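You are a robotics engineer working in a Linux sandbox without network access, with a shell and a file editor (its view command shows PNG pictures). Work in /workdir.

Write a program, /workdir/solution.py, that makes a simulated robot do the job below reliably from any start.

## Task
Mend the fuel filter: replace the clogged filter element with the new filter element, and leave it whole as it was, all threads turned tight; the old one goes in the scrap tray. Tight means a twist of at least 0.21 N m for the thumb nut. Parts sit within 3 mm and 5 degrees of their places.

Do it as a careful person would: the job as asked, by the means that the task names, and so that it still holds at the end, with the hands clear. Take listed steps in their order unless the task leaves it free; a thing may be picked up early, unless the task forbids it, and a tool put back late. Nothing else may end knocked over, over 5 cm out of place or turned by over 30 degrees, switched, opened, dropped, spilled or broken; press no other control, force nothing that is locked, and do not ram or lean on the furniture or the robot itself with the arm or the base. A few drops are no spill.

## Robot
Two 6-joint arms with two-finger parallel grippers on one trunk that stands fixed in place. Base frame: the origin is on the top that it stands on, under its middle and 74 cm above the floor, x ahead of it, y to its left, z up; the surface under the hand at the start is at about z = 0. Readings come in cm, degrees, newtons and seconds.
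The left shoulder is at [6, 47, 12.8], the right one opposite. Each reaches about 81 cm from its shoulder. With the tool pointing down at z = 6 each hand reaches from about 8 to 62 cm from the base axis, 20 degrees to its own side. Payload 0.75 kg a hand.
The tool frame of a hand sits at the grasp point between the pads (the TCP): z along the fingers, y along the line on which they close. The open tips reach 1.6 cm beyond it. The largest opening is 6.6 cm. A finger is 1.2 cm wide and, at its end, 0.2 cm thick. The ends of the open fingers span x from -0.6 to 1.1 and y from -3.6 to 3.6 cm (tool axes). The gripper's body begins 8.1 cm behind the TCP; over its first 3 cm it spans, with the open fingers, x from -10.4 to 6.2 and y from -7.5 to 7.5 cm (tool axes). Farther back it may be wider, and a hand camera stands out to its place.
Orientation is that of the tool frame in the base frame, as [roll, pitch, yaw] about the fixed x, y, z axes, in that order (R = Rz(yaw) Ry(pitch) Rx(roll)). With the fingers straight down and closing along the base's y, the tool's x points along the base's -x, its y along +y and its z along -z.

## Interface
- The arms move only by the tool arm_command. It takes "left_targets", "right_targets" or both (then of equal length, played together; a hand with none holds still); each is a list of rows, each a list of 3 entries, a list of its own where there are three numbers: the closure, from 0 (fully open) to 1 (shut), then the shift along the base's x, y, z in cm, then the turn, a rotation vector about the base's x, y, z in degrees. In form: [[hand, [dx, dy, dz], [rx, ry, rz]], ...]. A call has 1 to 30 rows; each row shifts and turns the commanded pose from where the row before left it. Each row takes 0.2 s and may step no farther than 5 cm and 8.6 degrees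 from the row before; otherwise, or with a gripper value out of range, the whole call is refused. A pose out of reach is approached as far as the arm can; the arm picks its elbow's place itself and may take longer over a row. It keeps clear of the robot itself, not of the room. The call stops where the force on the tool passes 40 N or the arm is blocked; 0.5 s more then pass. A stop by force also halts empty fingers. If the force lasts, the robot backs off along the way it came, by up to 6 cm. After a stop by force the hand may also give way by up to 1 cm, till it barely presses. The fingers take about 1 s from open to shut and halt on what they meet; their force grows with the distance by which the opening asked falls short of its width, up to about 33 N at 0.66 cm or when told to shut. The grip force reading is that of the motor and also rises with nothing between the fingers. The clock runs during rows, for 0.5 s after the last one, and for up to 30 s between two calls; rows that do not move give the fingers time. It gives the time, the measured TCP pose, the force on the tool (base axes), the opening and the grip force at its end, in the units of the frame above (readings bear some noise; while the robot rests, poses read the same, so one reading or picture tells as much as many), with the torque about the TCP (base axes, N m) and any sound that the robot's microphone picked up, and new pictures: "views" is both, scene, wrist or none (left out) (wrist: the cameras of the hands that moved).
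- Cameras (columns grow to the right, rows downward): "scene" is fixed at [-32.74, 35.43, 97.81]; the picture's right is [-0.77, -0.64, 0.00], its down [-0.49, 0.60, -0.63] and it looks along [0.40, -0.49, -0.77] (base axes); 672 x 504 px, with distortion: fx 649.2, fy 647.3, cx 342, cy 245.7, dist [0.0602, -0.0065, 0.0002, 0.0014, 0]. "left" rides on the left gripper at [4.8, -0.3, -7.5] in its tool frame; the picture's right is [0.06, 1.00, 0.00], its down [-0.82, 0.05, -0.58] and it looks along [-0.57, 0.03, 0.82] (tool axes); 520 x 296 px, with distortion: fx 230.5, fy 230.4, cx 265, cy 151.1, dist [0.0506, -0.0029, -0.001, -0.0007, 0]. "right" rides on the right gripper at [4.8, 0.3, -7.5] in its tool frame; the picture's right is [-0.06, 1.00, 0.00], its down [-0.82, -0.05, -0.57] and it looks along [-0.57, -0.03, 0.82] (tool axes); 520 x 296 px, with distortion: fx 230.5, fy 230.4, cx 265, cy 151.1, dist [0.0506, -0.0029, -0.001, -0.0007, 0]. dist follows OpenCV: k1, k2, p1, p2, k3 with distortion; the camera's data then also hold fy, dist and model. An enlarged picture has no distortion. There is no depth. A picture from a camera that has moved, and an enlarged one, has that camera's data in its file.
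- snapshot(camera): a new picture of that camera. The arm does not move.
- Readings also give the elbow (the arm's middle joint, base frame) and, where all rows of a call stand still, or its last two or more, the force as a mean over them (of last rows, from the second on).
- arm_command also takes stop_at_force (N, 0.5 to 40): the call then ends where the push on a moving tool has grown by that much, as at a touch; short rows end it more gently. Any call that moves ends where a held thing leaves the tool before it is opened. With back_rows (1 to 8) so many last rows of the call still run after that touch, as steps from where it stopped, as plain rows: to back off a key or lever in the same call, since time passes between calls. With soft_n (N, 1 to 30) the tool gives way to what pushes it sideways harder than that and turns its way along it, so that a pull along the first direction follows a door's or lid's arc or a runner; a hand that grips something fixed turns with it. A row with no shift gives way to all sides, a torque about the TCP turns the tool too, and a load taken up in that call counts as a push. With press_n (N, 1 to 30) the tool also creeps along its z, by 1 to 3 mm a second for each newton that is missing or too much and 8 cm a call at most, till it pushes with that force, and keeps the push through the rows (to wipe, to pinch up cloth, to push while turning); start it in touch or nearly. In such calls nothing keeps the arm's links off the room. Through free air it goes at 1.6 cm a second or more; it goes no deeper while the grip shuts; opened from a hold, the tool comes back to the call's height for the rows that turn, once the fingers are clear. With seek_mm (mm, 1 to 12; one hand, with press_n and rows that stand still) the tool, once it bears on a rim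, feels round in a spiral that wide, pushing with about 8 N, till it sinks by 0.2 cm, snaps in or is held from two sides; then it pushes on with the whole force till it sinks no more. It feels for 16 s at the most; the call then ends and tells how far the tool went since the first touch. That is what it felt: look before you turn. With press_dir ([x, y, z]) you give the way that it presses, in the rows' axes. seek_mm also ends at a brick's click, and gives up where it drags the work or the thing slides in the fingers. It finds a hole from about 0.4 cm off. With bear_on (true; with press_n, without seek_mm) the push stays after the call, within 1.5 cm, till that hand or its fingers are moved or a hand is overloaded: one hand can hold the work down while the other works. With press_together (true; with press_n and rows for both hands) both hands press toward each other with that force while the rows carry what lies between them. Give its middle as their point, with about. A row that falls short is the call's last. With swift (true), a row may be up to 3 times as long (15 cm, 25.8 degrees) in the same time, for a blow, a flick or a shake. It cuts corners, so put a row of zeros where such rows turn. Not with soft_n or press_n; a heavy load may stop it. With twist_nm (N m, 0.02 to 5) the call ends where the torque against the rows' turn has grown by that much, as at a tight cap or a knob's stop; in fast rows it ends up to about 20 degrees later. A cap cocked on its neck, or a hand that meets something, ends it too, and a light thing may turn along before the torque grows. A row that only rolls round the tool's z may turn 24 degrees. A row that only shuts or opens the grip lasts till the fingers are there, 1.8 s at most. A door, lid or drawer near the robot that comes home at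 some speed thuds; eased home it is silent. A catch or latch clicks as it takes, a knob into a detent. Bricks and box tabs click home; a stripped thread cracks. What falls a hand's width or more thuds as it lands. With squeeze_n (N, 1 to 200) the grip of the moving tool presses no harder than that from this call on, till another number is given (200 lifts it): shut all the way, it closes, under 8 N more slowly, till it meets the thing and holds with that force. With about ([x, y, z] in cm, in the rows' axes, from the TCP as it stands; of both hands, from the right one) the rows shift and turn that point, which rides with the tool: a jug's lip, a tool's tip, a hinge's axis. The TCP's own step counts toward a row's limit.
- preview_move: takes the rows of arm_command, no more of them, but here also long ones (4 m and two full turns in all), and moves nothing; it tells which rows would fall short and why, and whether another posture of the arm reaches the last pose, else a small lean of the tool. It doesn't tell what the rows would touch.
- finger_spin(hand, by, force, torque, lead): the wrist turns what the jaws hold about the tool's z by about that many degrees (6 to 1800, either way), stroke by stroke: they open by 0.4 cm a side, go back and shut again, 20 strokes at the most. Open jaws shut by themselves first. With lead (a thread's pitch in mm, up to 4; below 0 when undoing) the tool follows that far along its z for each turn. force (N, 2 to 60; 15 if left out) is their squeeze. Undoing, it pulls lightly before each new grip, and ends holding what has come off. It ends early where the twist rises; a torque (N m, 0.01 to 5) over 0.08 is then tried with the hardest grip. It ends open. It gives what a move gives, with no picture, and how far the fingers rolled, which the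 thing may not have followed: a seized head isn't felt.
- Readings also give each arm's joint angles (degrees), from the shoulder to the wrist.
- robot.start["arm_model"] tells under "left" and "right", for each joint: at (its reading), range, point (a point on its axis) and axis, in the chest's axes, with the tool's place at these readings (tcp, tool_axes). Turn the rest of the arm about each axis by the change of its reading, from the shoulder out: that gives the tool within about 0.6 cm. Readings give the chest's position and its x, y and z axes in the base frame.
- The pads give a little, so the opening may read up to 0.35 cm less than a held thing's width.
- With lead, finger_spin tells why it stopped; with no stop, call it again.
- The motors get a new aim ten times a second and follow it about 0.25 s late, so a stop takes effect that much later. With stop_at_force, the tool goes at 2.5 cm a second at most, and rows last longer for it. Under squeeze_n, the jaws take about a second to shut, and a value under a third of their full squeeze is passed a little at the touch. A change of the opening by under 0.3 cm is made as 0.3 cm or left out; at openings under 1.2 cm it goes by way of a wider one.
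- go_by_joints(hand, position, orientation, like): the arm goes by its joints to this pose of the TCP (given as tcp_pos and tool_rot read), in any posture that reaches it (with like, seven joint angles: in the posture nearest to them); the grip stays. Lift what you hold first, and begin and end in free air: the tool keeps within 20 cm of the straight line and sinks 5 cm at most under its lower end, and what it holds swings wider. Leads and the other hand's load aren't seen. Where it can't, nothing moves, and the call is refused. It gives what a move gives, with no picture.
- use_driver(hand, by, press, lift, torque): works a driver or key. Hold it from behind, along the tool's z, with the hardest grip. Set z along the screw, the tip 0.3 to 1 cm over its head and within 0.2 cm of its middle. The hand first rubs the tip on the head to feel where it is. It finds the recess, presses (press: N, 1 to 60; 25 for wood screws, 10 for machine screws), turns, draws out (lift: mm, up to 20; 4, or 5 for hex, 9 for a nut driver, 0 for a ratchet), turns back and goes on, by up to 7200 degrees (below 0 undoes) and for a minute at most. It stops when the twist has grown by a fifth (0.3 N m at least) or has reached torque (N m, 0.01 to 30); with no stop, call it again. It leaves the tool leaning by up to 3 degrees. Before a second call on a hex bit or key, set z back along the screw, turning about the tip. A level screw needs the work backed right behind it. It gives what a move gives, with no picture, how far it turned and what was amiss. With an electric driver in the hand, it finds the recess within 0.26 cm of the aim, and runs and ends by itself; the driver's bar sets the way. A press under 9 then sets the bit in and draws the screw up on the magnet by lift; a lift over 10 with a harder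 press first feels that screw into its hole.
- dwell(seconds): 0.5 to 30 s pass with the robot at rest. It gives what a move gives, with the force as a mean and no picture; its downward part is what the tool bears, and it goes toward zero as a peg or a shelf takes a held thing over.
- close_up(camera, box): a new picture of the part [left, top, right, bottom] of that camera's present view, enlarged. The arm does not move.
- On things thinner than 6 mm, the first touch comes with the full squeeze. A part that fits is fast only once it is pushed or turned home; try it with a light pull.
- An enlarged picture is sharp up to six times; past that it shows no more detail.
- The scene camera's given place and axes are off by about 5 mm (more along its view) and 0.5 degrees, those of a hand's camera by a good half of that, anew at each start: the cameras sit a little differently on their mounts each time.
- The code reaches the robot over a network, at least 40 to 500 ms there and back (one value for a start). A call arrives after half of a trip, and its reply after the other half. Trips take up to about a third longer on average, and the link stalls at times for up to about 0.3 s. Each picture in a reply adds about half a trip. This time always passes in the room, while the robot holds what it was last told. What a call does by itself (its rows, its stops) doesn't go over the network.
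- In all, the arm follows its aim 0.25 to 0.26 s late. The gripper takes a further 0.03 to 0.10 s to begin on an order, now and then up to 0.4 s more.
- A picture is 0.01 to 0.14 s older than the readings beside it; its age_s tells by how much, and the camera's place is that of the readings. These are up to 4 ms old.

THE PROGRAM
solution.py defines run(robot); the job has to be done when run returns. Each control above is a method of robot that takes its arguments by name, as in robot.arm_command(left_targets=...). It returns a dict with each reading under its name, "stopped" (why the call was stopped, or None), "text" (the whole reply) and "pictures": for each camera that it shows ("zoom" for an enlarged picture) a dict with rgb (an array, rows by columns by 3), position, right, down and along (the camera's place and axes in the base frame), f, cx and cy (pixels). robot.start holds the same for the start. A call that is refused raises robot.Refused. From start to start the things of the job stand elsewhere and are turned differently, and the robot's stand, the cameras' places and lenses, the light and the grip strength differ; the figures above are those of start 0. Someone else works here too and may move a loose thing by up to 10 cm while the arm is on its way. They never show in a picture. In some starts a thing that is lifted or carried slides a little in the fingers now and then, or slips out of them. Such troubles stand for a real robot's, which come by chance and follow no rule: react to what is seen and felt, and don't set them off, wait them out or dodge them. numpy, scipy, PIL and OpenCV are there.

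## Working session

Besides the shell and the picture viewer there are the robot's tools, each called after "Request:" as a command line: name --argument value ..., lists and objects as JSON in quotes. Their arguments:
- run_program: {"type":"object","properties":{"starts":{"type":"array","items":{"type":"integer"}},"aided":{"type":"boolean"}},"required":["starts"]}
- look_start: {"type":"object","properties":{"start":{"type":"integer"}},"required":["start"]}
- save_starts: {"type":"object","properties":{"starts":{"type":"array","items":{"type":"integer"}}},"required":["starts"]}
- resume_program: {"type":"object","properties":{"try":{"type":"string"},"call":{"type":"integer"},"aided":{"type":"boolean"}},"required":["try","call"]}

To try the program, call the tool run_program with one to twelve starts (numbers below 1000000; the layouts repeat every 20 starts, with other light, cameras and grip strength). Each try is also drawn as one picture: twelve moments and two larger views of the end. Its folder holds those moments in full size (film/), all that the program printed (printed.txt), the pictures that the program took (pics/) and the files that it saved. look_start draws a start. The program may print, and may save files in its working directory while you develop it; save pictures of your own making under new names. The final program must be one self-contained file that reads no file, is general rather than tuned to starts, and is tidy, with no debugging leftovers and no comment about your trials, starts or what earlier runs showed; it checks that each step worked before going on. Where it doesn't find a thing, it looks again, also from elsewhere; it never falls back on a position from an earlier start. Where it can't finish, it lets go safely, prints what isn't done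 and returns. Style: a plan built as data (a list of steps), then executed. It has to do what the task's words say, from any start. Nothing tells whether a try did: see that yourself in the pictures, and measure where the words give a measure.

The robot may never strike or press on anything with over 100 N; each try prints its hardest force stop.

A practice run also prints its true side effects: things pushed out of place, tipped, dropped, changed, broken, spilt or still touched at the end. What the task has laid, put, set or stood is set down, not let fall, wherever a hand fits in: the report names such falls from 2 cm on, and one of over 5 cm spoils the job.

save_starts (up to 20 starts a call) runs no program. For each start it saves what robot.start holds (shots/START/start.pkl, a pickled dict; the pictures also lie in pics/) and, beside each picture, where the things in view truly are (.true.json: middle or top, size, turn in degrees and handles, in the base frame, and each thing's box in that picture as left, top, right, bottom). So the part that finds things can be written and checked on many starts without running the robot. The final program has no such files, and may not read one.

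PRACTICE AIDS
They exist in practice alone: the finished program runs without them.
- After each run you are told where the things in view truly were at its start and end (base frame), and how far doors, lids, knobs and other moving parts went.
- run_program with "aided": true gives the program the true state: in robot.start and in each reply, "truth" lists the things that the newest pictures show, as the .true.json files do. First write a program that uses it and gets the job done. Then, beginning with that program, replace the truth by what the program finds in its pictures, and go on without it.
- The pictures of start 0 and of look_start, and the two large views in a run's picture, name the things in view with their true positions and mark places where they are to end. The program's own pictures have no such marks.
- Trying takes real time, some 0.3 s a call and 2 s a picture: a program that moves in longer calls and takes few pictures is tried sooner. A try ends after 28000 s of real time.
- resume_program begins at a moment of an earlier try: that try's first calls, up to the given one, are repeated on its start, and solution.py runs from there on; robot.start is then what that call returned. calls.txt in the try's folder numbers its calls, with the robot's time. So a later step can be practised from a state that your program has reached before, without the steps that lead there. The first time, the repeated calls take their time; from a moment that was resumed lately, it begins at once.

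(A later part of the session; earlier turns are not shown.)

```bash
cd /workdir && cat src/60_hand.py src/65_nut.py
```

```text
# ---------------------------------------------------------------- hands

TOUCH = 5.0  # N
Stance = namedtuple("Stance", "effort pose")


def standoff(part, hold):
    """The step back along the tool's z that frees the open fingers from a part."""
    return shift(z=apply(hold, part.bulk())[:, 2].min() - 3.2)


class Hand:
    """An arm with its camera, and what it holds."""

    def __init__(self, link, side, bench):
        self.bench, self.arm = bench, Arm(link, side)
        self.camera = Camera(link, self.arm)
        self.filter = None  # the filter's pose as this hand has measured it
        self.part, self.grip, self.hold = None, None, None
        bench.fixtures.append((*self.arm.shoulder[:2], 8.0, 14.0))

    # ---- moving

    def check(self, through):
        """Raise if the hand has lost what it held, or was stopped."""
        if self.part and (self.arm.emptied or self.arm.value("width") < self.grip.width - 1):
            raise Trouble(f"the {self.release(LOST).name} slipped out of the fingers")
        if not through:
            raise Trouble(f"the {self.arm.side} arm was stopped")

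    def move(self, goal, pace=1.0):
        self.check(self.arm.follow(straight([self.arm.pose(), goal], pace)))

    def settle(self, goal, within=0.05):
        """Creep to a goal close by, in free air."""
        for _ in range(5):
            error = change(goal, self.arm.pose())
            if norm(error[:2]) < within and abs(error[2]) < 3 * within and norm(error[3:]) < 8 * within:
                return
            self.move(goal, 0.5)
            self.arm.learn()

    def bulk(self):
        return np.vstack([HAND, apply(self.hold, self.part.bulk()) if self.part else FINGER])

    def raised(self, pose):
        """The pose, lifted until the hand and its load pass over everything."""
        return shift(z=self.bench.rise(apply(pose, self.bulk()))) @ pose

    def travel(self, goal):
        """Go to a goal by way of a safe height, and round the pole."""
        start = self.arm.pose()
        first, last = (pose if self.arm.solve(self.raised(pose)) is None else self.raised(pose)
                       for pose in (start, goal))
        way = self.arm.between(first, last)
        for _ in range(2):
            needs = [(past_pole(points), self.bench.rise(points)) for points in (apply(p, self.bulk()) for p in way)]
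            way = [self.arm.swung(pose, *need) for pose, need in zip(way, maximum_filter1d(needs, 3, axis=0))]
        self.check(self.arm.follow(straight([start, first], 1.2) + straight([first, *way[1:-1], last], 2.6) +
                                   straight([last, goal], 1.2) + [goal]))
        for allowed in (1.2, 2.5):
            if norm(change(goal, self.arm.pose()) / (1, 1, 1, 2, 2, 2)) < allowed:
                return
            self.check(self.arm.trim())
            if apart(goal, self.arm.pose()) < 4:
                self.move(goal)
        raise Trouble(f"the {self.arm.side} arm did not get to {goal[:3, 3].round(1)}")

    def park(self):
        goal = hand_pose((*(self.arm.shoulder[:2] + (22, 0)), 32), 0)
        if apart(self.arm.pose(), goal) > 6 or self.arm.pose()[2, 3] < 28:
            self.travel(goal)

    def advance(self, goal, way=-UP, beyond=0.0):
        """Go in small steps along way to goal and on by beyond, until the tool bears on something.

        Returns how far short of the goal it does, or None.
        """
        def short():
            return (goal - self.arm.pose())[:3, 3] @ way

        pushes, length = [], short() + beyond
        for left in np.linspace(length, 0, int(abs(length) / 0.4) + 2)[1:]:
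            self.check(self.arm.follow([shift(*(beyond - left) * way) @ goal]))
            pushes.append(-self.arm.value("contact_force") @ way)
            if pushes[-1] - np.median(pushes[-6:-1] or pushes) > TOUCH:
                return short()
            self.arm.learn()
        return None

    # ---- choosing poses

    def reaches(self, pose):
        joints = None if self.arm.spare(pose) < 2.5 or past_pole(apply(pose, HAND)) else self.arm.solve(pose)
        return joints is not None and self.arm.leeway(joints) > 8

    def vantage(self, target, back, above, roll=0.0):
        """A pose from which the camera looks down on a point, tilted no more than the reach calls for."""
        for share in (1, 0.5, 0):
            for tilt in (0, 10, 20, 30, 40):
                pose = self.raised(shift(*target) @ turn(z=self.arm.facing(target)) @ turn(y=-tilt) @
                                   turn(z=-share * roll) @ hand_pose((-back, 0, above), 0))
                if self.reaches(pose):
                    return pose
        raise Trouble(f"the {self.arm.side} hand cannot look at {np.round(target)}")

    def stance(self, part, place, hold, rolls=range(-135, 136, 15)):
        """The handiest tool pose that holds a part so at a place, turned about its axis as it suits; or None."""
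        facing, on_filter = self.arm.facing(place[:3, 3]), self.bench.on_filter(place)
        obstacles, options = None, []
        for pose in part.alike(place, [facing - roll for roll in rolls]) @ inv(hold):
            tilt, roll, points = 180 - lean(pose), abs(wrap(facing - yaw_of(pose))), apply(pose, HAND)
            if tilt > 62 or points[:len(PALM), 2].min() < 1.2 or self.arm.spare(pose) < 2.5:
                continue
            obstacles = self.bench.obstacles(part, not on_filter) if obstacles is None else obstacles
            gap = clearance(points, obstacles)
            if gap > -0.5:
                risk = 4 * max(0, 1.5 - gap) + 40 * max(0, -gap) + (0 if on_filter else self.bench.risk(points))
                options.append(Stance(tilt / 10 + (tilt / 25) ** 2 + roll / 40 + risk, pose))
        for effort, pose in sorted(options, key=lambda option: option.effort):
            lift = self.bench.rise(np.vstack([apply(pose, HAND), apply(place, part.bulk())]))
            if all(self.reaches(p) for p in (pose, shift(z=lift) @ pose, pose @ standoff(part, hold) @ shift(z=-2))):
                return Stance(effort, pose)
        return None

    # ---- looking

    def look(self, points=None):
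        """A picture, enlarged on the points if any are given, without what the hand holds."""
        view = self.camera.look() if points is None else self.camera.look_at(points)
        if self.part:
            view.blank(apply(self.arm.pose() @ self.hold, self.part.bulk(0.3)))
        return view

    def calibrate(self):
        """Measure the arm's errors and the filter's place, by looking at the filter from several sides."""
        guess, model = self.bench.filter, self.bench.fitted()
        self.arm.grip(OPEN_WIDTH)
        self.travel(self.vantage((guess @ PIVOT)[:3, 3], 9, 17))
        view = self.look()
        tries = [fit(view, model, guess @ turn(z=yaw), (2, 2, 1, 5, 5, 8), PIVOT, search=5, reach=0.8)
                 for yaw in range(-90, 90, 12)]
        found = max(tries, key=lambda found: found.support * found.count)
        if found.support < 0.45:
            raise Trouble("the filter is not where it seemed to be")
        calibration = Calibration(self.arm, shift(*guess[:3, 3]) @ turn(z=yaw_of(found.pose)))
        calibration.add_filter(view, found)
        for back, above, roll in ((7, 14, 0), (3, 10, 70), (3, 10, -70), (0, 8, 0)):
            self.travel(self.vantage((calibration.filter @ PIVOT)[:3, 3], back, above, roll))
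            view = self.look(around(calibration.filter, 6.5, 0, 15))
            found = fit(view, model, calibration.filter, (0.8, 0.8, 0.8, 3, 3, 4), PIVOT, search=1.5, reach=0.5)
            if found.support < 0.45:
                raise Trouble("the filter could not be measured")
            calibration.add_filter(view, found)
            if not roll:
                view = self.camera.look_at(around(self.arm.pose(), 4.5, 0, 1.6), fingers=True)
                found = fit(view, [(finger_edges(self.arm.value("width")), 0)], self.arm.pose(),
                            (0.3, 0.3, 0.3, 0.4, 0.4, 0.4), shift(), search=0.5, reach=0.3)
                if found.support > 0.4:
                    calibration.add_fingers(view, found)
        self.filter = self.bench.filter = calibration.filter

    def hiders(self, part):
        """The shapes that may hide some of a part, each with its pose."""
        return [(shape, self.filter @ shift(z=z)) for shape, z in self.bench.fitted(but=part)]

    def inspect(self, part, near):
        """Look from three sides for a part near a point, on the filter if the point is. True if it is there."""
        perched, views = self.bench.on_filter(shift(*near)), []
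        for roll in (80, 0, -80):
            self.travel(self.vantage(near, 9, 18, roll))
            views.append(self.look(apply(shift(*near) @ inv(part.centre), part.bulk(4.5 if perched else 4))))
        if perched:
            guesses = [self.filter @ shift(z=z) for z in part.perches]
        else:
            seen = [match for view in views for match in matches(view, part.pieces, part.rests(45),
                                                                 self.bench.pieces(), near[:2] - 3.3, near[:2] + 3.2)]
            middles = [part.middle(match.pose) for match in distinct(seen)[:2]]
            guesses = [shift(*middle[:2], self.bench.floor(middle)) @ posture
                       for middle in middles for posture in part.rests(20)]
        found = [judge(views, part, guess, perched, self.hiders(part)) for guess in guesses]
        best = max(found, key=lambda match: match.score, default=Match(0, None))
        if best.score > 0.4:
            off_seat = inv(self.filter @ shift(z=part.seat)) @ best.pose
            on_stud = norm(off_seat[:2, 3]) < 0.7 and -0.5 < off_seat[2, 3] < part.play and lean(off_seat) < 12
            part.state, part.pose = ON_FILTER if on_stud else LOOSE, best.pose
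        return best.score > 0.4

    def measure(self, part, doubt):
        """Correct the pose of a part that rests within doubt cm of where it is thought to be. True if it does."""
        view = self.look(apply(part.pose, part.bulk(doubt + 0.7)))
        tries = [fit(view, [(part.shape, 0)], part.pose, (doubt, doubt, 0.2, 1.5, 1.5, 5), part.pivot(part.pose),
                     search=search, others=self.hiders(part)) for search in (doubt / 3, doubt)]
        found = max(tries, key=lambda found: found.support)
        if found.support > 0.45:
            swung = turn(z=change(part.pose, found.pose)[5])
            part.pose = shift(*part.middle(found.pose)) @ swung @ shift(*-part.middle(part.pose)) @ part.pose
        return found.support > 0.45

    def measure_hold(self):
        """Look how the part sits in the fingers."""
        part, tool = self.part, self.arm.pose()
        view, pads = self.camera.look_at(apply(tool @ self.hold, part.bulk(1.0))), inv(self.hold) @ shift(z=PINCH)
        tries = {swung: fit(view, [(part.shape, 0)], tool @ self.hold @ pads @ turn(y=swung) @ inv(pads),
                            (0.4, 0.1, 0.4, 1.0, 5, 1.0), pads, search=1.0) for swung in (0, -12, 12)}
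        found = tries[max(tries, key=lambda swung: tries[swung].support - 0.1 * bool(swung))]
        if found.support > 0.4:
            self.hold = inv(tool) @ found.pose

    def seated(self, part):
        """Look whether a part sits on the filter as it should."""
        top = shift(z=part.shape.height)
        for roll in (0, 60):
            self.travel(self.vantage((self.filter @ PIVOT)[:3, 3], 5, 11, roll))
            view, rest = self.look(around(self.filter, 6, 0, 15)), self.bench.fitted(but=part)
            whole = fit(view, rest, self.filter, (0.3, 0.3, 0.2, 0.4, 0.4, 1), PIVOT, search=0.5,
                        others=[(part.shape, self.filter @ shift(z=part.seat))]).pose
            seat = whole @ shift(z=part.seat)
            found = fit(view, [(part.shape, 0)], seat, (0.1, 0.1, 0.6, 2, 2, 0.1), top,
                        others=[(shape, whole @ shift(z=z)) for shape, z in rest])
            error = inv(seat @ top) @ found.pose @ top
            if found.support > 0.35 and norm(error[:3, 3]) < 0.3 and lean(error) < 5:
                return True
        return False

    # ---- taking and putting

    def approach(self, part, grip, **choice):
        """Bring the open fingers round a part."""
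        self.arm.grip(OPEN_WIDTH)
        if part.state == ON_FILTER:
            part.pose = self.filter @ shift(z=part.seat)
        stance = self.stance(part, part.pose, grip.hold, **choice)
        if stance is None:
            raise Trouble(f"the {self.arm.side} hand cannot get at the {part.name}")
        part.pose, back = stance.pose @ grip.hold, standoff(part, grip.hold)

        def aim(doubt):
            if part.state == LOOSE and not self.measure(part, doubt):
                part.state = LOST
                raise Trouble(f"the {part.name} is not where it was")
            return part.pose @ inv(grip.hold)

        self.travel(stance.pose @ back @ shift(z=-2))
        self.check(self.arm.trim())
        goal = aim(2.5)
        self.move(goal @ back)
        self.settle(goal @ back, 0.1)
        goal = aim(0.8)
        short = self.advance(goal, goal[:3, 2])
        if short is None:
            self.settle(aim(0.6))
        elif short < 0.6:
            self.move(goal @ shift(z=-short - 0.2))
        else:
            self.move(goal @ back)
            part.state = LOST
            raise Trouble(f"the fingers met something on their way to the {part.name}")

    def shut_on(self, part, grip):
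        if abs(self.arm.grip(0) - grip.width) > 0.45:
            self.arm.grip(OPEN_WIDTH)
            part.state = LOST
            raise Trouble(f"the fingers did not close on the {part.name} as they should")

    def lift(self, part, grip):
        """Lift the part that the fingers are shut on."""
        self.part, self.grip, self.hold, part.state = part, grip, grip.hold, IN_HAND
        self.move(self.raised(self.arm.pose()), 0.5)

    def take(self, part, grip):
        self.approach(part, grip)
        self.shut_on(part, grip)
        self.lift(part, grip)

    def offer(self, place, entry, **choice):
        """Bring the held part to entry cm over a place. Returns the tool pose that puts it there."""
        stance = self.stance(self.part, place, self.grip.hold, **choice)
        if stance is None:
            raise Trouble(f"the {self.arm.side} hand cannot bring the {self.part.name} to its place")
        target = stance.pose @ self.grip.hold
        self.travel(shift(z=entry + 1.2) @ target @ inv(self.hold))
        self.check(self.arm.trim())
        self.measure_hold()
        self.settle(shift(z=entry) @ target @ inv(self.hold))
        return target

    def insert(self, target, entry, depth):
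        """Lower the held part along the stud until it bears within depth of its target; try aside where it catches."""
        for aside in [(0, 0)] + [size * heading(angle)[:2] for size in (0.17, 0.32) for angle in range(0, 360, 72)]:
            goal = shift(*aside) @ target @ inv(self.hold)
            self.settle(shift(z=entry) @ goal)
            height = self.advance(goal, beyond=1.5)
            if height is not None and height < depth:
                return
            self.move(shift(z=entry + 0.5) @ goal, 0.5)
            self.measure_hold()
        raise Trouble(f"the {self.part.name} does not go onto the stud")

    def set_down(self, place):
        """Set the held part down at a place."""
        part = self.part
        target = self.offer(place, 4.5 if self.bench.in_tray(place[:3, 3]) else 2.0)
        height = self.advance(target @ inv(self.hold), beyond=1.5)
        if height is not None and height > 0.9:
            self.bench.table.strike_out(place)
            raise Trouble(f"something is in the way where the {part.name} should go")
        self.let_go(LOST if height is None else LOOSE)
        part.pose = shift(*(part.middle(part.pose) - part.middle(target))[:2]) @ target

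    def release(self, state):
        """Open the fingers. Returns the part that they held."""
        part, self.part = self.part, None
        part.state, part.pose = state, self.arm.pose() @ self.hold
        self.arm.grip(OPEN_WIDTH)
        return part

    def let_go(self, state):
        """Stop pushing, open the fingers and draw them back from the part."""
        self.arm.relax()
        self.move(self.arm.pose() @ standoff(self.release(state), self.hold), 0.6)


def judge(views, part, guess, perched, hiders):
    """Fit a guess at a part's pose to each view. It scores by the edges in the best two, and by how they agree."""
    freedom, search = ((2, 2, 0.05, 8, 8, 1), 3.5) if perched else ((2, 2, 0.05, 2, 2, 15), 2.0)
    fits = [(fit(view, [(part.shape, 0)], guess, freedom, part.pivot(guess), search, 0.6, hiders), view.eye)
            for view in views]
    fits = sorted(fits, key=lambda pair: -pair[0].support * min(pair[0].count, 30))[:2]
    pose, eyes = fits[0][0].pose, [eye for _, eye in fits]
    across = [np.eye(3) - np.outer(ray, ray) for ray in (unit(part.middle(found.pose) - eye) for found, eye in fits)]
    middle = np.linalg.solve(sum(across) + 1e-3 * np.eye(3),
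                             sum(a @ eye for a, eye in zip(across, eyes)) + 1e-3 * part.middle(pose))
    gap, rise = 2 * norm(across[0] @ (middle - eyes[0])), middle[2] - part.middle(guess)[2]
    support = np.mean([found.support for found, _ in fits])
    score = support / (1 + (gap / 1.2) ** 2 + (rise / (2.5 if perched else 1.2)) ** 2)
    return Match(score, shift(*middle - part.middle(pose) - (not perched) * rise * UP) @ pose)


# ---------------------------------------------------------------- the thread

PITCH = 0.125
STROKE = 145.0  # the wrist rolls this far to either side
TIGHT = 0.33  # N m, with a margin over the 0.21 asked
MOST_STROKES = 16


class Thread:
    """The thumb nut on its stud, and the hand that turns it."""

    def __init__(self, hand, nut):
        self.hand, self.arm, self.nut = hand, hand.arm, nut
        self.turned = 0.0  # how many degrees the nut is off its seat
        self.length = None  # at how many degrees it came off
        self.free = []  # torque readings with the nut running free

    def twist(self):
        """The torque against turning home."""
        return self.arm.value("moment")[2]

    def regrip(self, roll):
        """Open, wind the wrist back to roll, centre the hand and shut."""
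        self.arm.grip(self.nut.upright.width + 1.8)
        self.hand.check(self.arm.roll(roll - self.arm.rolled()))
        place = self.hand.filter[:3, 3] + (0, 0, self.nut.seat + PITCH * np.clip(self.turned, 0, 2400) / 360)
        self.hand.settle(shift(*place) @ turn(z=yaw_of(self.arm.pose())) @ inv(self.nut.upright.hold), 0.1)
        self.hand.shut_on(self.nut, self.nut.upright)

    def comes_off(self):
        """Pull lightly at the nut. If the thread holds it, the hand goes back."""
        aim, height = self.arm.aim, self.arm.pose()[2, 3]
        self.hand.check(self.arm.play([shift(z=z) @ aim for z in (0.4, 0.8, 1.2, 1.3, 1.3)]))
        if self.arm.pose()[2, 3] - height > 0.55 and self.arm.value("width") > self.nut.upright.width - 0.35:
            return True
        self.hand.check(self.arm.play([aim] * 2))
        return False

    def undo(self):
        """Unscrew the nut and lift it off."""
        self.hand.approach(self.nut, self.nut.upright, rolls=[0])
        for _ in range(MOST_STROKES):
            self.regrip(STROKE)
            self.hand.check(self.arm.roll(-30, 5) and self.arm.roll(30 - 2 * STROKE))
            self.turned += 2 * STROKE
            if self.turned > 1200 and self.comes_off():
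                self.turned = self.length = self.length or self.turned
                self.hand.lift(self.nut, self.nut.upright)
                return
        raise Trouble("the thumb nut does not come off")

    def start(self):
        """Set the held nut on the stud and turn it until the thread has taken it."""
        hand, entry = self.hand, 1.0
        for _ in range(3):
            target = hand.offer(hand.filter @ shift(z=STUD_TOP - 0.5), entry, rolls=[-STROKE])
            skew = inv(hand.grip.hold) @ hand.hold
            if lean(skew) > 7 or norm(apply(skew, (0, 0, 1))[:2]) > 0.35:
                hand.grip = hand.grip._replace(tilt=None)
                raise Trouble("the thumb nut sits askew in the fingers")
            hand.insert(target, entry, 0.3)
            ran = self.arm.roll(2 * STROKE, 12, twist_nm=0.2)
            hand.check(True)
            self.free = [self.twist()]
            if not ran or not self.comes_off():
                self.nut.state, hand.part, self.turned = ON_FILTER, None, self.length - 2 * STROKE
                if not ran:
                    raise Trouble("the thumb nut binds on the thread")
                return
        raise Trouble("the thread does not take the thumb nut")

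    def do_up(self):
        """Run the nut down, at first in whole strokes, then in short steps until it is tight."""
        while self.turned > 2 * STROKE + 450:
            self.regrip(-STROKE)
            ran = self.arm.roll(2 * STROKE, twist_nm=0.15)
            self.turned = self.turned - 2 * STROKE if ran else 0.0
            self.free += [self.twist()] * ran
        for _ in range(MOST_STROKES):
            self.regrip(-STROKE)
            self.turned, twist = self.turned - 2 * STROKE, 0.0
            while self.arm.rolled() < STROKE or (twist > 0.1 and self.arm.rolled() < STROKE + 20):
                self.hand.check(self.arm.roll(2 if twist > 0.1 else 8, 4.1, rest=2))
                twist = self.twist() - np.median(self.free)
                if twist > TIGHT:
                    return
                if twist < 0.1:
                    self.free.append(self.twist())
        raise Trouble("the thumb nut does not get tight")
```

```bash
cd /workdir && cat src/70_job.py dev/dbg.py dev/stage.py dev/mk.sh dev/lgs.sh
```

```text
# ---------------------------------------------------------------- the job

TURNED = [turn(z=yaw) for yaw in range(0, 180, 15)]
MOST_MOVES = 6


class Job:
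    """The steps of the job. Each may be run again after a Trouble, and goes on from how things stand."""

    def __init__(self, robot):
        link = Link(robot)
        self.bench, self.scene = Bench(), Camera(link)
        self.hands = [Hand(link, side, self.bench) for side in ("left", "right")]
        self.main, self.thread = None, None

    def use(self, hand):
        """Get the other hand out of this one's way, and have this one measured."""
        for other in self.hands:
            if other is not hand:
                other.park()
        if hand.filter is None and self.bench.filter is not None:
            hand.calibrate()
        return hand

    def nearest(self, point):
        """The hand that holds something; else a measured one that is near enough; else the nearer one."""
        def rank(hand):
            distance = norm(point[:2] - hand.arm.shoulder[:2])
            return hand.part is None, hand.filter is None or distance > 63, distance

        return min(self.hands, key=rank)

    # ---- finding

    def outlooks(self, near=None):
        """Pictures of the table from ever more places."""
        if near is not None:
            hand = self.use(self.nearest(near[:3, 3]))
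            hand.travel(hand.vantage((*near[:2, 3], 0), 10, 22))
            yield hand.look()
        for hand in self.hands:
            hand.park()
        yield self.scene.look()
        for radius, angles in ((24, (80, 50, 110, 20, -20)), (42, (10, 45, 80))):
            for hand in self.hands:
                for angle in angles:
                    way = heading(-angle * np.sign(hand.arm.shoulder[1]))
                    hand.travel(hand_pose(hand.arm.shoulder * (1, 1, 0) + radius * way + 31 * UP, bearing(way)))
                    yield hand.look()
                hand.park()

    def find_filter(self):
        self.bench.filter = None
        for view in self.outlooks():
            found = matches(view, FILTER_PIECES, TURNED[::2])
            if found and found[0].score > 0.45:
                self.bench.filter = found[0].pose
                self.main = self.use(self.nearest(self.bench.filter[:3, 3]))
                self.thread = Thread(self.main, self.bench.parts["nut"])
                if view.pose is self.scene.stand:
                    seen, true = (apply(pose, (0, 0, 7)) - view.eye for pose in (found[0].pose, self.bench.filter))
                    self.scene.stand = shift(*view.eye) @ swing(seen, true) @ shift(*-view.eye) @ view.pose
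                    view.pose = self.scene.stand
                    self.bench.table.add(view)
                return
        raise Trouble("the filter was not found")

    def map_table(self):
        hand, middle = self.main, self.bench.filter[:3, 3]
        for back, roll in ((6, 90), (6, -90), (24, 0)):
            hand.travel(hand.vantage(middle, back, 27, roll))
            self.bench.table.add(hand.look())

    def find_tray(self, near=None):
        for view in self.outlooks(near):
            found = matches(view, TRAY_PIECES, TURNED)
            if found and found[0].score > 0.55:
                self.bench.tray = found[0].pose
                return
        raise Trouble("the scrap tray was not found")

    def clues(self, part):
        """The points at which a lost part may be, the likeliest first."""
        perch = apply(self.bench.filter, (0, 0, part.seat + part.shape.height / 2))
        if part.pose is not None and self.bench.on_filter(part.pose):
            yield perch
        for view in self.outlooks(part.pose):
            found = matches(view, part.pieces, part.rests(45), self.bench.pieces())
            ranks = [match.score - 0.04 * np.clip(-self.bench.table.room(match.pose[:3, 3]), 0, 5) for match in found]
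            yield from [part.middle(found[k].pose) for k in np.argsort(ranks)[::-1][:2] if ranks[k] > 0.4]
        yield perch

    def find(self, key):
        """Look for a part until a hand has seen it from close by."""
        part, tried = self.bench.parts[key], []
        part.state = LOST
        for near in self.clues(part):
            if all(norm(near - other) > 2.5 for other in tried):
                tried.append(near)
                if self.use(self.nearest(near)).inspect(part, near):
                    return
        raise Trouble(f"the {part.name} was not found")

    # ---- moving parts

    def next_move(self, part, goals, suits):
        """The hand, grip and place of the first move on the easiest way that brings a part to one of the goals.

        The last move is made with a hand and a grip that suit. Before that, the part may be set down and taken anew.
        """
        holds = [(hand, grip) for hand in self.hands for grip in part.grips]

        def efforts(place):
            stances = [hand.stance(part, place, grip.hold) for hand, grip in holds]
            return [stance.effort + (hand.filter is None) / 2 if stance else np.inf
                    for stance, (hand, _) in zip(stances, holds)]

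        if part.state == IN_HAND:
            holds = [(hand, hand.grip) for hand in self.hands if hand.part is part] + holds
            table = [[0] + [np.inf] * (len(holds) - 1)]
        else:
            table = [efforts(part.pose if part.state == LOOSE else self.bench.filter @ shift(z=part.seat))]
        table += [np.where([suits(*hold) for hold in holds], efforts(goal), np.inf) for goal in goals]
        places = [None] + goals
        if np.min(np.add(table[0], table[1:])) > 14:
            postures = [pose for lean in (0, 90) for pose in part.postures(lean, 45)]
            stops = [spot @ posture for spot in self.bench.free_spots(5, 9) for posture in postures]
            table, places = table + [efforts(stop) for stop in stops], places + stops
        pairs = np.array(table)[:, None] + np.array(table)
        totals, nexts, _ = dijkstra(pairs.min(2) + 8, indices=range(1, len(goals) + 1), min_only=True,
                                    return_predecessors=True)
        if np.isinf(totals[0]):
            raise Trouble(f"no hand can move the {part.name}")
        return *holds[pairs[0, nexts[0]].argmin()], places[nexts[0]]

    def fetch(self, key, goals, suits=lambda hand, grip: True):
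        """Get a part into a hand so that it can be put at one of the goals(). Returns that hand and that goal."""
        part = self.bench.parts[key]
        for _ in range(MOST_MOVES):
            if part.state == LOST:
                self.find(key)
            if key == "nut" and part.state == ON_FILTER:
                self.use(self.main)
                self.thread.undo()
            places = goals()
            hand, grip, place = self.next_move(part, places, suits)
            measured = hand.filter is not None
            self.use(hand)
            if not measured:
                continue
            if part.state != IN_HAND:
                hand.take(part, grip)
            if any(place is goal for goal in places):
                return hand, place
            hand.set_down(place)
            if not hand.inspect(part, part.middle(part.pose)):
                part.state = LOST
        raise Trouble(f"the {part.name} could not be brought into the right grip")

    # ---- the steps

    def unscrew(self):
        if self.bench.parts["nut"].state == ON_FILTER:
            self.thread.undo()

    def set_aside(self, key):
        part, main = self.bench.parts[key], self.main

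        def handy_spot():
            for spot in self.bench.free_spots():
                if 20 < norm(spot[:2, 3] - main.arm.shoulder[:2]) < 50:
                    if main.stance(part, spot, part.upright.hold, range(-45, 46, 15)):
                        return [spot]
            raise Trouble(f"there is no room for the {part.name}")

        hand, spot = self.fetch(key, handy_spot)
        hand.set_down(spot)

    def scrap(self, key):
        part = self.bench.parts[key]

        def tray_spots():
            spots = [self.bench.tray @ shift(x, 0, TRAY_FLOOR) for x in (0, 1.5, -1.5)]
            return spots + [spots[0] @ pose for pose in part.postures(90, 90)]

        def scrapped():
            return part.state == LOOSE and self.bench.in_tray(part.middle(part.pose), 2.0)

        self.find_tray(self.bench.tray)
        try:
            hand, spot = self.fetch(key, tray_spots)
        except Trouble:
            if scrapped():
                return
            raise
        hand.set_down(spot)
        self.find_tray(self.bench.tray)
        if not hand.measure(part, 2.0):
            self.find(key)
        if not scrapped():
            raise Trouble(f"the {part.name} is not in the tray")

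    def mount(self, key):
        part = self.bench.parts[key]
        hand, _ = self.fetch(key, lambda: [self.bench.filter @ shift(z=part.seat)],
                             lambda hand, grip: 0 <= grip.tilt <= 30)
        entry = STUD_TOP + 0.8 - part.seat
        hand.insert(hand.offer(hand.filter @ shift(z=part.seat), entry), entry, 0.55)
        hand.let_go(ON_FILTER)
        if not hand.seated(part):
            part.state = LOST
            raise Trouble(f"the {part.name} does not sit as it should")

    def start_nut(self):
        self.fetch("nut", lambda: [self.bench.filter @ shift(z=STUD_TOP)],
                   lambda hand, grip: hand is self.main and grip.tilt == 0)
        self.thread.start()

    def tighten(self):
        nut = self.bench.parts["nut"]
        if nut.state != ON_FILTER:
            self.start_nut()
        if apart(self.main.arm.pose(), self.main.filter) > 1:
            self.main.approach(nut, nut.upright, rolls=[0])
        self.thread.do_up()
        self.main.arm.grip(OPEN_WIDTH)
        if not self.main.seated(nut):
            raise Trouble("the thumb nut is not down on the cover")

    def empty_hands(self):
        for key, part in self.bench.parts.items():
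            if part.state == IN_HAND:
                self.set_aside(key)

    def withdraw(self):
        for hand in self.hands:
            if not hand.part:
                hand.arm.grip(OPEN_WIDTH)
                hand.park()


Step = namedtuple("Step", "title action parts", defaults=[()])

PLAN = [
    Step("find and measure the filter", Job.find_filter),
    Step("look for free room on the table", Job.map_table),
    Step("find the scrap tray", Job.find_tray),
    Step("find the new element", Job.find, ["new"]),
    Step("unscrew the thumb nut", Job.unscrew),
    Step("set the thumb nut aside", Job.set_aside, ["nut"]),
    Step("set the cover aside", Job.set_aside, ["cover"]),
    Step("put the clogged element in the scrap tray", Job.scrap, ["old"]),
    Step("put the new element in", Job.mount, ["new"]),
    Step("put the cover on", Job.mount, ["cover"]),
    Step("start the thumb nut on its thread", Job.start_nut),
    Step("turn the thumb nut tight", Job.tighten),
]
ENDING = [
    Step("set down what the hands hold", Job.empty_hands),
    Step("take the hands away", Job.withdraw),
]
ATTEMPTS = 6


def carry_out(job, step):
    for _ in range(ATTEMPTS):
        try:
            step.action(job, *step.parts)
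            return True
        except Trouble as trouble:
            print(f"{step.title}: {trouble}")
    return False


def run(robot):
    job, left = Job(robot), list(PLAN)
    while left and carry_out(job, left[0]):
        left.pop(0)
    left += [step for step in ENDING if not carry_out(job, step)]
    if left:
        print("Not done:", "; ".join(step.title for step in left))
    else:
        print("Done: the filter is whole and tight with the new element, and the old one is in the scrap tray.")
import time as _time, pickle as _pickle, os as _os, io as _io
_LOG=open('log.txt','a'); np.set_printoptions(precision=2,suppress=True,linewidth=220)
_L={}
_print=print
def log(*a): _print(f"[{_L['link'].reply['clock']:.0f}s #{_L.get('n',0)}]" if 'link' in _L else '',*[round(float(x),2) if isinstance(x,(float,np.floating)) else x for x in a],file=_LOG,flush=True)
def print(*a): log('PRINT',*a); _print(*a)
_call=Link.call
def _c(self,name,**k):
    _L['link']=self; _L['n']=_L.get('n',0)+1
    try: r=_call(self,name,**k)
    except Trouble: _L['n']-=1; raise
    if r.get('stopped'): log('STOPPED',name,r['stopped'])
    for key in r:
        if 'sound' in key or 'heard' in key: log('SOUND',key,r[key])
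    if 'reach' in r['text'] or 'would meet' in r['text']: log('TEXT',[l for l in r['text'].split('\n') if 'reach' in l or 'would meet' in l])
    if name in('close_up','snapshot'): _L['pic']=_L['n']; _L['npic']=_L.get('npic',0)+1
    return r
Link.call=_c
_View=View.__init__
def _vi(self,*a): _View(self,*a); self.n=_L.get('pic',0); self.truth=_L['link'].reply.get('truth') if 'link' in _L else None
View.__init__=_vi
_fit=fit
def _shapes(): return {id(v):k for k,v in globals().items() if isinstance(v,(Lathe,Flat))}
def fit(view,model,pose,freedom,pivot,search=0.0,reach=0.4,others=()):
    f=_fit(view,model,pose,freedom,pivot,search,reach,others)
    _L['fit']=f; _L['d']=change(pose@pivot,f.pose@pivot); _L.setdefault('fits',[]).append((round(float(f.support),2),_L['d'].round(2).tolist()))
    if _L.get('nosave'): return f
    _os.makedirs('fits',exist_ok=True); _L['k']=_L.get('k',0)+1; name=f"fits/{view.n:03d}_{_L['k']:03d}"
    im=np.ascontiguousarray(view.rgb[...,::-1]); rows=outline(view,model,f.pose,others)
    if len(rows):
        px,n=in_picture(view,rows,f.pose); off,cl=nearest_edges(view,px,n,rows[:,9],2.0); ok=view.shows(px)
        for p,o,c in zip(px[ok],off[ok],cl[ok]): cv2.circle(im,(int(round(p[0])),int(round(p[1]))),1,(0,255,0) if c>.15 and abs(o)<1.3 else (0,0,255),-1)
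    cv2.putText(im,f'{name[5:]} {f.support:.2f} {f.count}',(80,12),0,.4,(255,0,255)); cv2.imwrite(name+'.jpg',im)
    names=_shapes()
    _pickle.dump(dict(pic=view.n,cam=view.pose,K=view.matrix,dist=view.distortion,blind=np.packbits(view.blind>0),model=[(names.get(id(s),'F'),z) for s,z in model],pose=pose,freedom=freedom,pivot=pivot,search=search,reach=reach,
        others=[(names.get(id(s)),p) for s,p in others],out=f.pose,support=f.support,truth=view.truth),open(name+'.pkl','wb'))
    return f
def truth(name):
    for t in _L['link'].reply.get('truth',[]):
        if t['name']==name: return t
_NAMES={'thumb nut':'thumb nut','cover':'filter cover','clogged element':'clogged filter element','new element':'new filter element'}
def _tr(part):
    t=truth(_NAMES[part.name])
    return 'true -' if not t else f"true {t['centre']} tilt {t.get('tilt')} yaw {t.get('yaw')}"
def _ps(part,pose): return f"{part.middle(pose)} lean {lean(pose):.0f} to {bearing(pose[:3,2]):.0f}"
def _wrap(cls,name,after=None,before=None):
    f=getattr(cls,name)
    def g(self,*a,**k):
        if before: before(self,*a,**k)
        r=f(self,*a,**k)
        if after: after(self,r,*a,**k)
        return r
    setattr(cls,name,g)
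_seen={}
def _watch(self,r,name,**k):
    if 'truth' in r and name in('snapshot','close_up'):
        for t in r['truth']:
            c=np.array(t.get('centre',t.get('top'))); o=_seen.get(t['name']); _seen[t['name']]=c
            if o is not None and norm(c-o)>.25 and t['name'] not in [_NAMES[h.part.name] for h in _L['job'].hands if h.part]: log('   TRUTH moved',t['name'],o,'->',c,'tilt',t.get('tilt'))
_wrap(Link,'call',_watch)
def _job(self,r,robot):
    _L['job']=self; _L['link']=self.scene.link
    for t in robot.start.get('truth',[]): _seen[t['name']]=np.array(t.get('centre',t.get('top')))
_wrap(Job,'__init__',_job)
def _globals(): return {k:v for k,v in globals().items() if isinstance(v,(Lathe,Flat)) or (isinstance(v,type) and k in('Job','Bench','Table','Part','Hand','Arm','Camera','Link','Thread','Grip')) or k.endswith('_PIECES')}
def save_state(job):
    ids={id(v):k for k,v in _globals().items()}; ids[id(job.scene.link.robot)]='robot'
    class P(_pickle.Pickler):
        def persistent_id(s,o): return ids.get(id(o))
    P(open(f"state_{_L.get('n',0)}.pkl",'wb')).dump(job)
def restore(robot,path):
    G=dict(_globals(),robot=robot)
    class U(_pickle.Unpickler):
        def persistent_load(s,k): return G[k]
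    job=U(open(path,'rb')).load(); job.scene.link.reply.update(robot.start); _L['job']=job; _L['link']=job.scene.link; _L['n']=int(path.split('_')[-1][:-4])
    for k,p in make_parts().items():
        q=job.bench.parts[k]; q.leans,q.perches,q.grips,q.upright=p.leans,p.perches,p.grips,p.upright
    return job
_co=carry_out
def carry_out(job,step):
    log('=====',step.title)
    try: save_state(job)
    except Exception as e: log('no state',e)
    return _co(job,step)
def _fs(): return f"sup {_L['fit'].support:.2f} d {_L['d']}"
_wrap(Calibration,'add_filter',lambda s,r,v,f: log('  cal filter',round(f.support,2),f.count,'state',s.state,'misfit',abs(s.misfit(s.state)[21:]).max()))
_wrap(Calibration,'add_fingers',lambda s,r,v,f: log('  cal fingers',_fs()))
_wrap(Hand,'calibrate',lambda s,r: log(' calibrated',s.arm.side,s.filter[:3,3],yaw_of(s.filter),'true',(truth('filter cover') or {}).get('centre')))
_wrap(Hand,'measure',lambda s,r,p,d: log('  measure',p.name,d,r,max(_L['fits'][-2:]),_ps(p,p.pose),_tr(p)))
_wrap(Hand,'measure_hold',lambda s,r: log('  hold',s.part.name,[f[0] for f in _L['fits'][-3:]],'d',change(s.grip.hold@inv(s.grip.hold)@shift(z=PINCH),s.hold@inv(s.grip.hold)@shift(z=PINCH)),_ps(s.part,s.arm.pose()@s.hold),_tr(s.part)))
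_wrap(Hand,'seated',lambda s,r,p: log('  seated',p.name,r,_L['fits'][-2:],_tr(p)))
_wrap(Hand,'travel',lambda s,r,g: log('  travel',s.arm.side,g[:3,3],'tilt',round(180-lean(g)),'j6',round(s.arm.joints()[5]),'err',change(g,s.arm.pose())))
_wrap(Hand,'settle',lambda s,r,g,w=0: log('  settle',change(g,s.arm.pose()),'F',s.arm.value('contact_force')))
_wrap(Hand,'shut_on',lambda s,r,p,h: log(' closed',p.name,s.arm.value('width'),s.arm.value('grip_force')))
_wrap(Hand,'release',lambda s,r,st: log(' released',r.name,st,_ps(r,r.pose)))
def _nm(s,r,part,goals,suits): log(' next move',part.name,r[0].arm.side,'grip tilt',r[1].tilt,'w',r[1].width,'to',_ps(part,r[2]),'goal' if any(r[2] is g for g in goals) else 'STOP',f"cpu {_time.process_time()-_L['t0']:.1f}")
_wrap(Job,'next_move',_nm,lambda *a:_L.update(t0=_time.process_time()))
def _lo(s,g,*a,**k): _L['lo']=(g,[])
def _lo2(s,r,g,*a,**k):
    R=np.array(_L.pop('lo')[1]); log('  advance ->',r,'n',len(R),'end',R[-1,:3],'Fz',R[:,5].round().astype(int).tolist(),'Fxy',R[-1,3:5])
_wrap(Hand,'advance',_lo2,_lo)
def _fo(s,r,*a,**k):
    if 'lo' in _L: _L['lo'][1].append(np.r_[change(_L['lo'][0],s.pose())[:3],s.value('contact_force')])
_wrap(Arm,'follow',_fo)
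def _ro(s,r,angle,*a,**k):
    if s.closure==1: log('  roll',round(angle),'j6',round(s.joints()[5]),s.pose()[:3,3],'lean',np.degrees(s.pose()[:2,2]),'F',s.value('contact_force'),'Mz',float(s.value('moment')[2]),'w',s.value('width'))
_wrap(Arm,'roll',_ro)
_wrap(Thread,'comes_off',lambda s,r: log('  comes off',r,s.arm.pose()[2,3]))
_wrap(Job,'find_tray',lambda s,r,*a: log(' tray',s.bench.tray[:3,3],yaw_of(s.bench.tray),[(truth('scrap') or {}).get(k) for k in('top','yaw')]))
def _map(s,r):
    cv2.imwrite('table.png',cv2.resize(s.bench.table.bare[::-1,::-1]*255,None,fx=2,fy=2,interpolation=0))
_wrap(Job,'map_table',_map)
_ma=matches
def matches(view,pieces,postures,*a,**k):
    r=_ma(view,pieces,postures,*a,**k)
    if len(a)<2: log('  matches',[(round(float(m.score),2),m.pose[:2,3].round(1).tolist()) for m in r[:3]])
    return r
_ju=judge
def judge(views,part,guess,*a):
    _L['nosave']=True; r=_ju(views,part,guess,*a); _L['nosave']=False; _L.setdefault('ju',[]).append((r.score,guess,r.pose,[f[0] for f in _L['fits'][-3:]],(views,part,guess,*a))); return r
def _ins(s,r,p,n):
    J=sorted(_L.pop('ju',[]),key=lambda j:-j[0]); shown=[]
    for j in J:
        if len(shown)<3 and all(lean(inv(j[2])@o)>30 for o in shown):
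            shown.append(j[2]); log('   judge',_ps(p,j[2]),'score',j[0],j[3])
    if J: _ju(*J[0][4])
    if J: _pickle.dump(dict(views=[(v.n,v.pose,np.packbits(v.blind>0)) for v in J[0][4][0]],part=p.name,near=n,perched=J[0][4][3],filter=s.filter,truth=truth(_NAMES[p.name]),known=s.bench.pieces(),best=J[0][2]),open(f"inspect_{_L['n']}.pkl",'wb'))
    log(' inspected',p.name,n,r,_ps(p,p.pose) if r else '',_tr(p))
_wrap(Hand,'inspect',_ins)
def _lay(job,key,lean_):
    part=job.bench.parts[key]
    def goals():
        return [spot@p for spot in job.bench.free_spots(4,9) for p in part.postures(lean_,60)]
    hand,spot=job.fetch(key,goals); hand.set_down(spot); job.find(key)
def _try(title,action,*parts):
    return Step(title,action,parts)
_P={s.title:s for s in PLAN}
STAGE=PLAN[:8]+[_try('lay nut 90',_lay,'nut',90),_try('lay nut 180',_lay,'nut',180),_try('nut back',Job.set_aside,'nut'),
  _try('lay cover 90',_lay,'cover',90),_try('lay cover 180',_lay,'cover',180),_try('cover back',Job.set_aside,'cover'),
  _try('lay new 90',_lay,'new',90),_try('new back',Job.set_aside,'new')]
ATTEMPTS=3
def run(robot):
    job=Job(robot)
    for step in STAGE:
        if not carry_out(job,step): carry_out(job,ENDING[0])
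    carry_out(job,ENDING[1])
#!/bin/bash
# mk.sh "drops" "startsA" "startsB"
cd /workdir
for d in $1; do [ $d = - ] && d=; echo "== $d"; (timeout 280 python3 dev/mock.py $d $2 > /tmp/a.txt 2>&1 &  timeout 280 python3 dev/mock.py $d $3 > /tmp/b.txt 2>&1; wait); cat /tmp/a.txt /tmp/b.txt | sed -E 's/\[[^]:]*: the [a-z ]* slipped out of the fingers\] //; s/ [0-9]+ calls [0-9]+ pics,//; s/\[(set|put) the [^:]*: /[/g' | cut -c1-${4:-250}; done
#!/bin/bash
# short log
sed 's/  */ /g;s/\[ /[/g;s/ \]/]/g;s/thumb nut/nut/;s/^\[[0-9]*s /[/' /workdir/runs/$1*/log.txt | awk -v p="$2" 'p==""||f||$0~p{f=1;print}' | grep -v -E "${5:-settle|travel|roll|advance|cal f|TRUTH|matches}" | head -${3:-60} | cut -c1-${4:-190}
```

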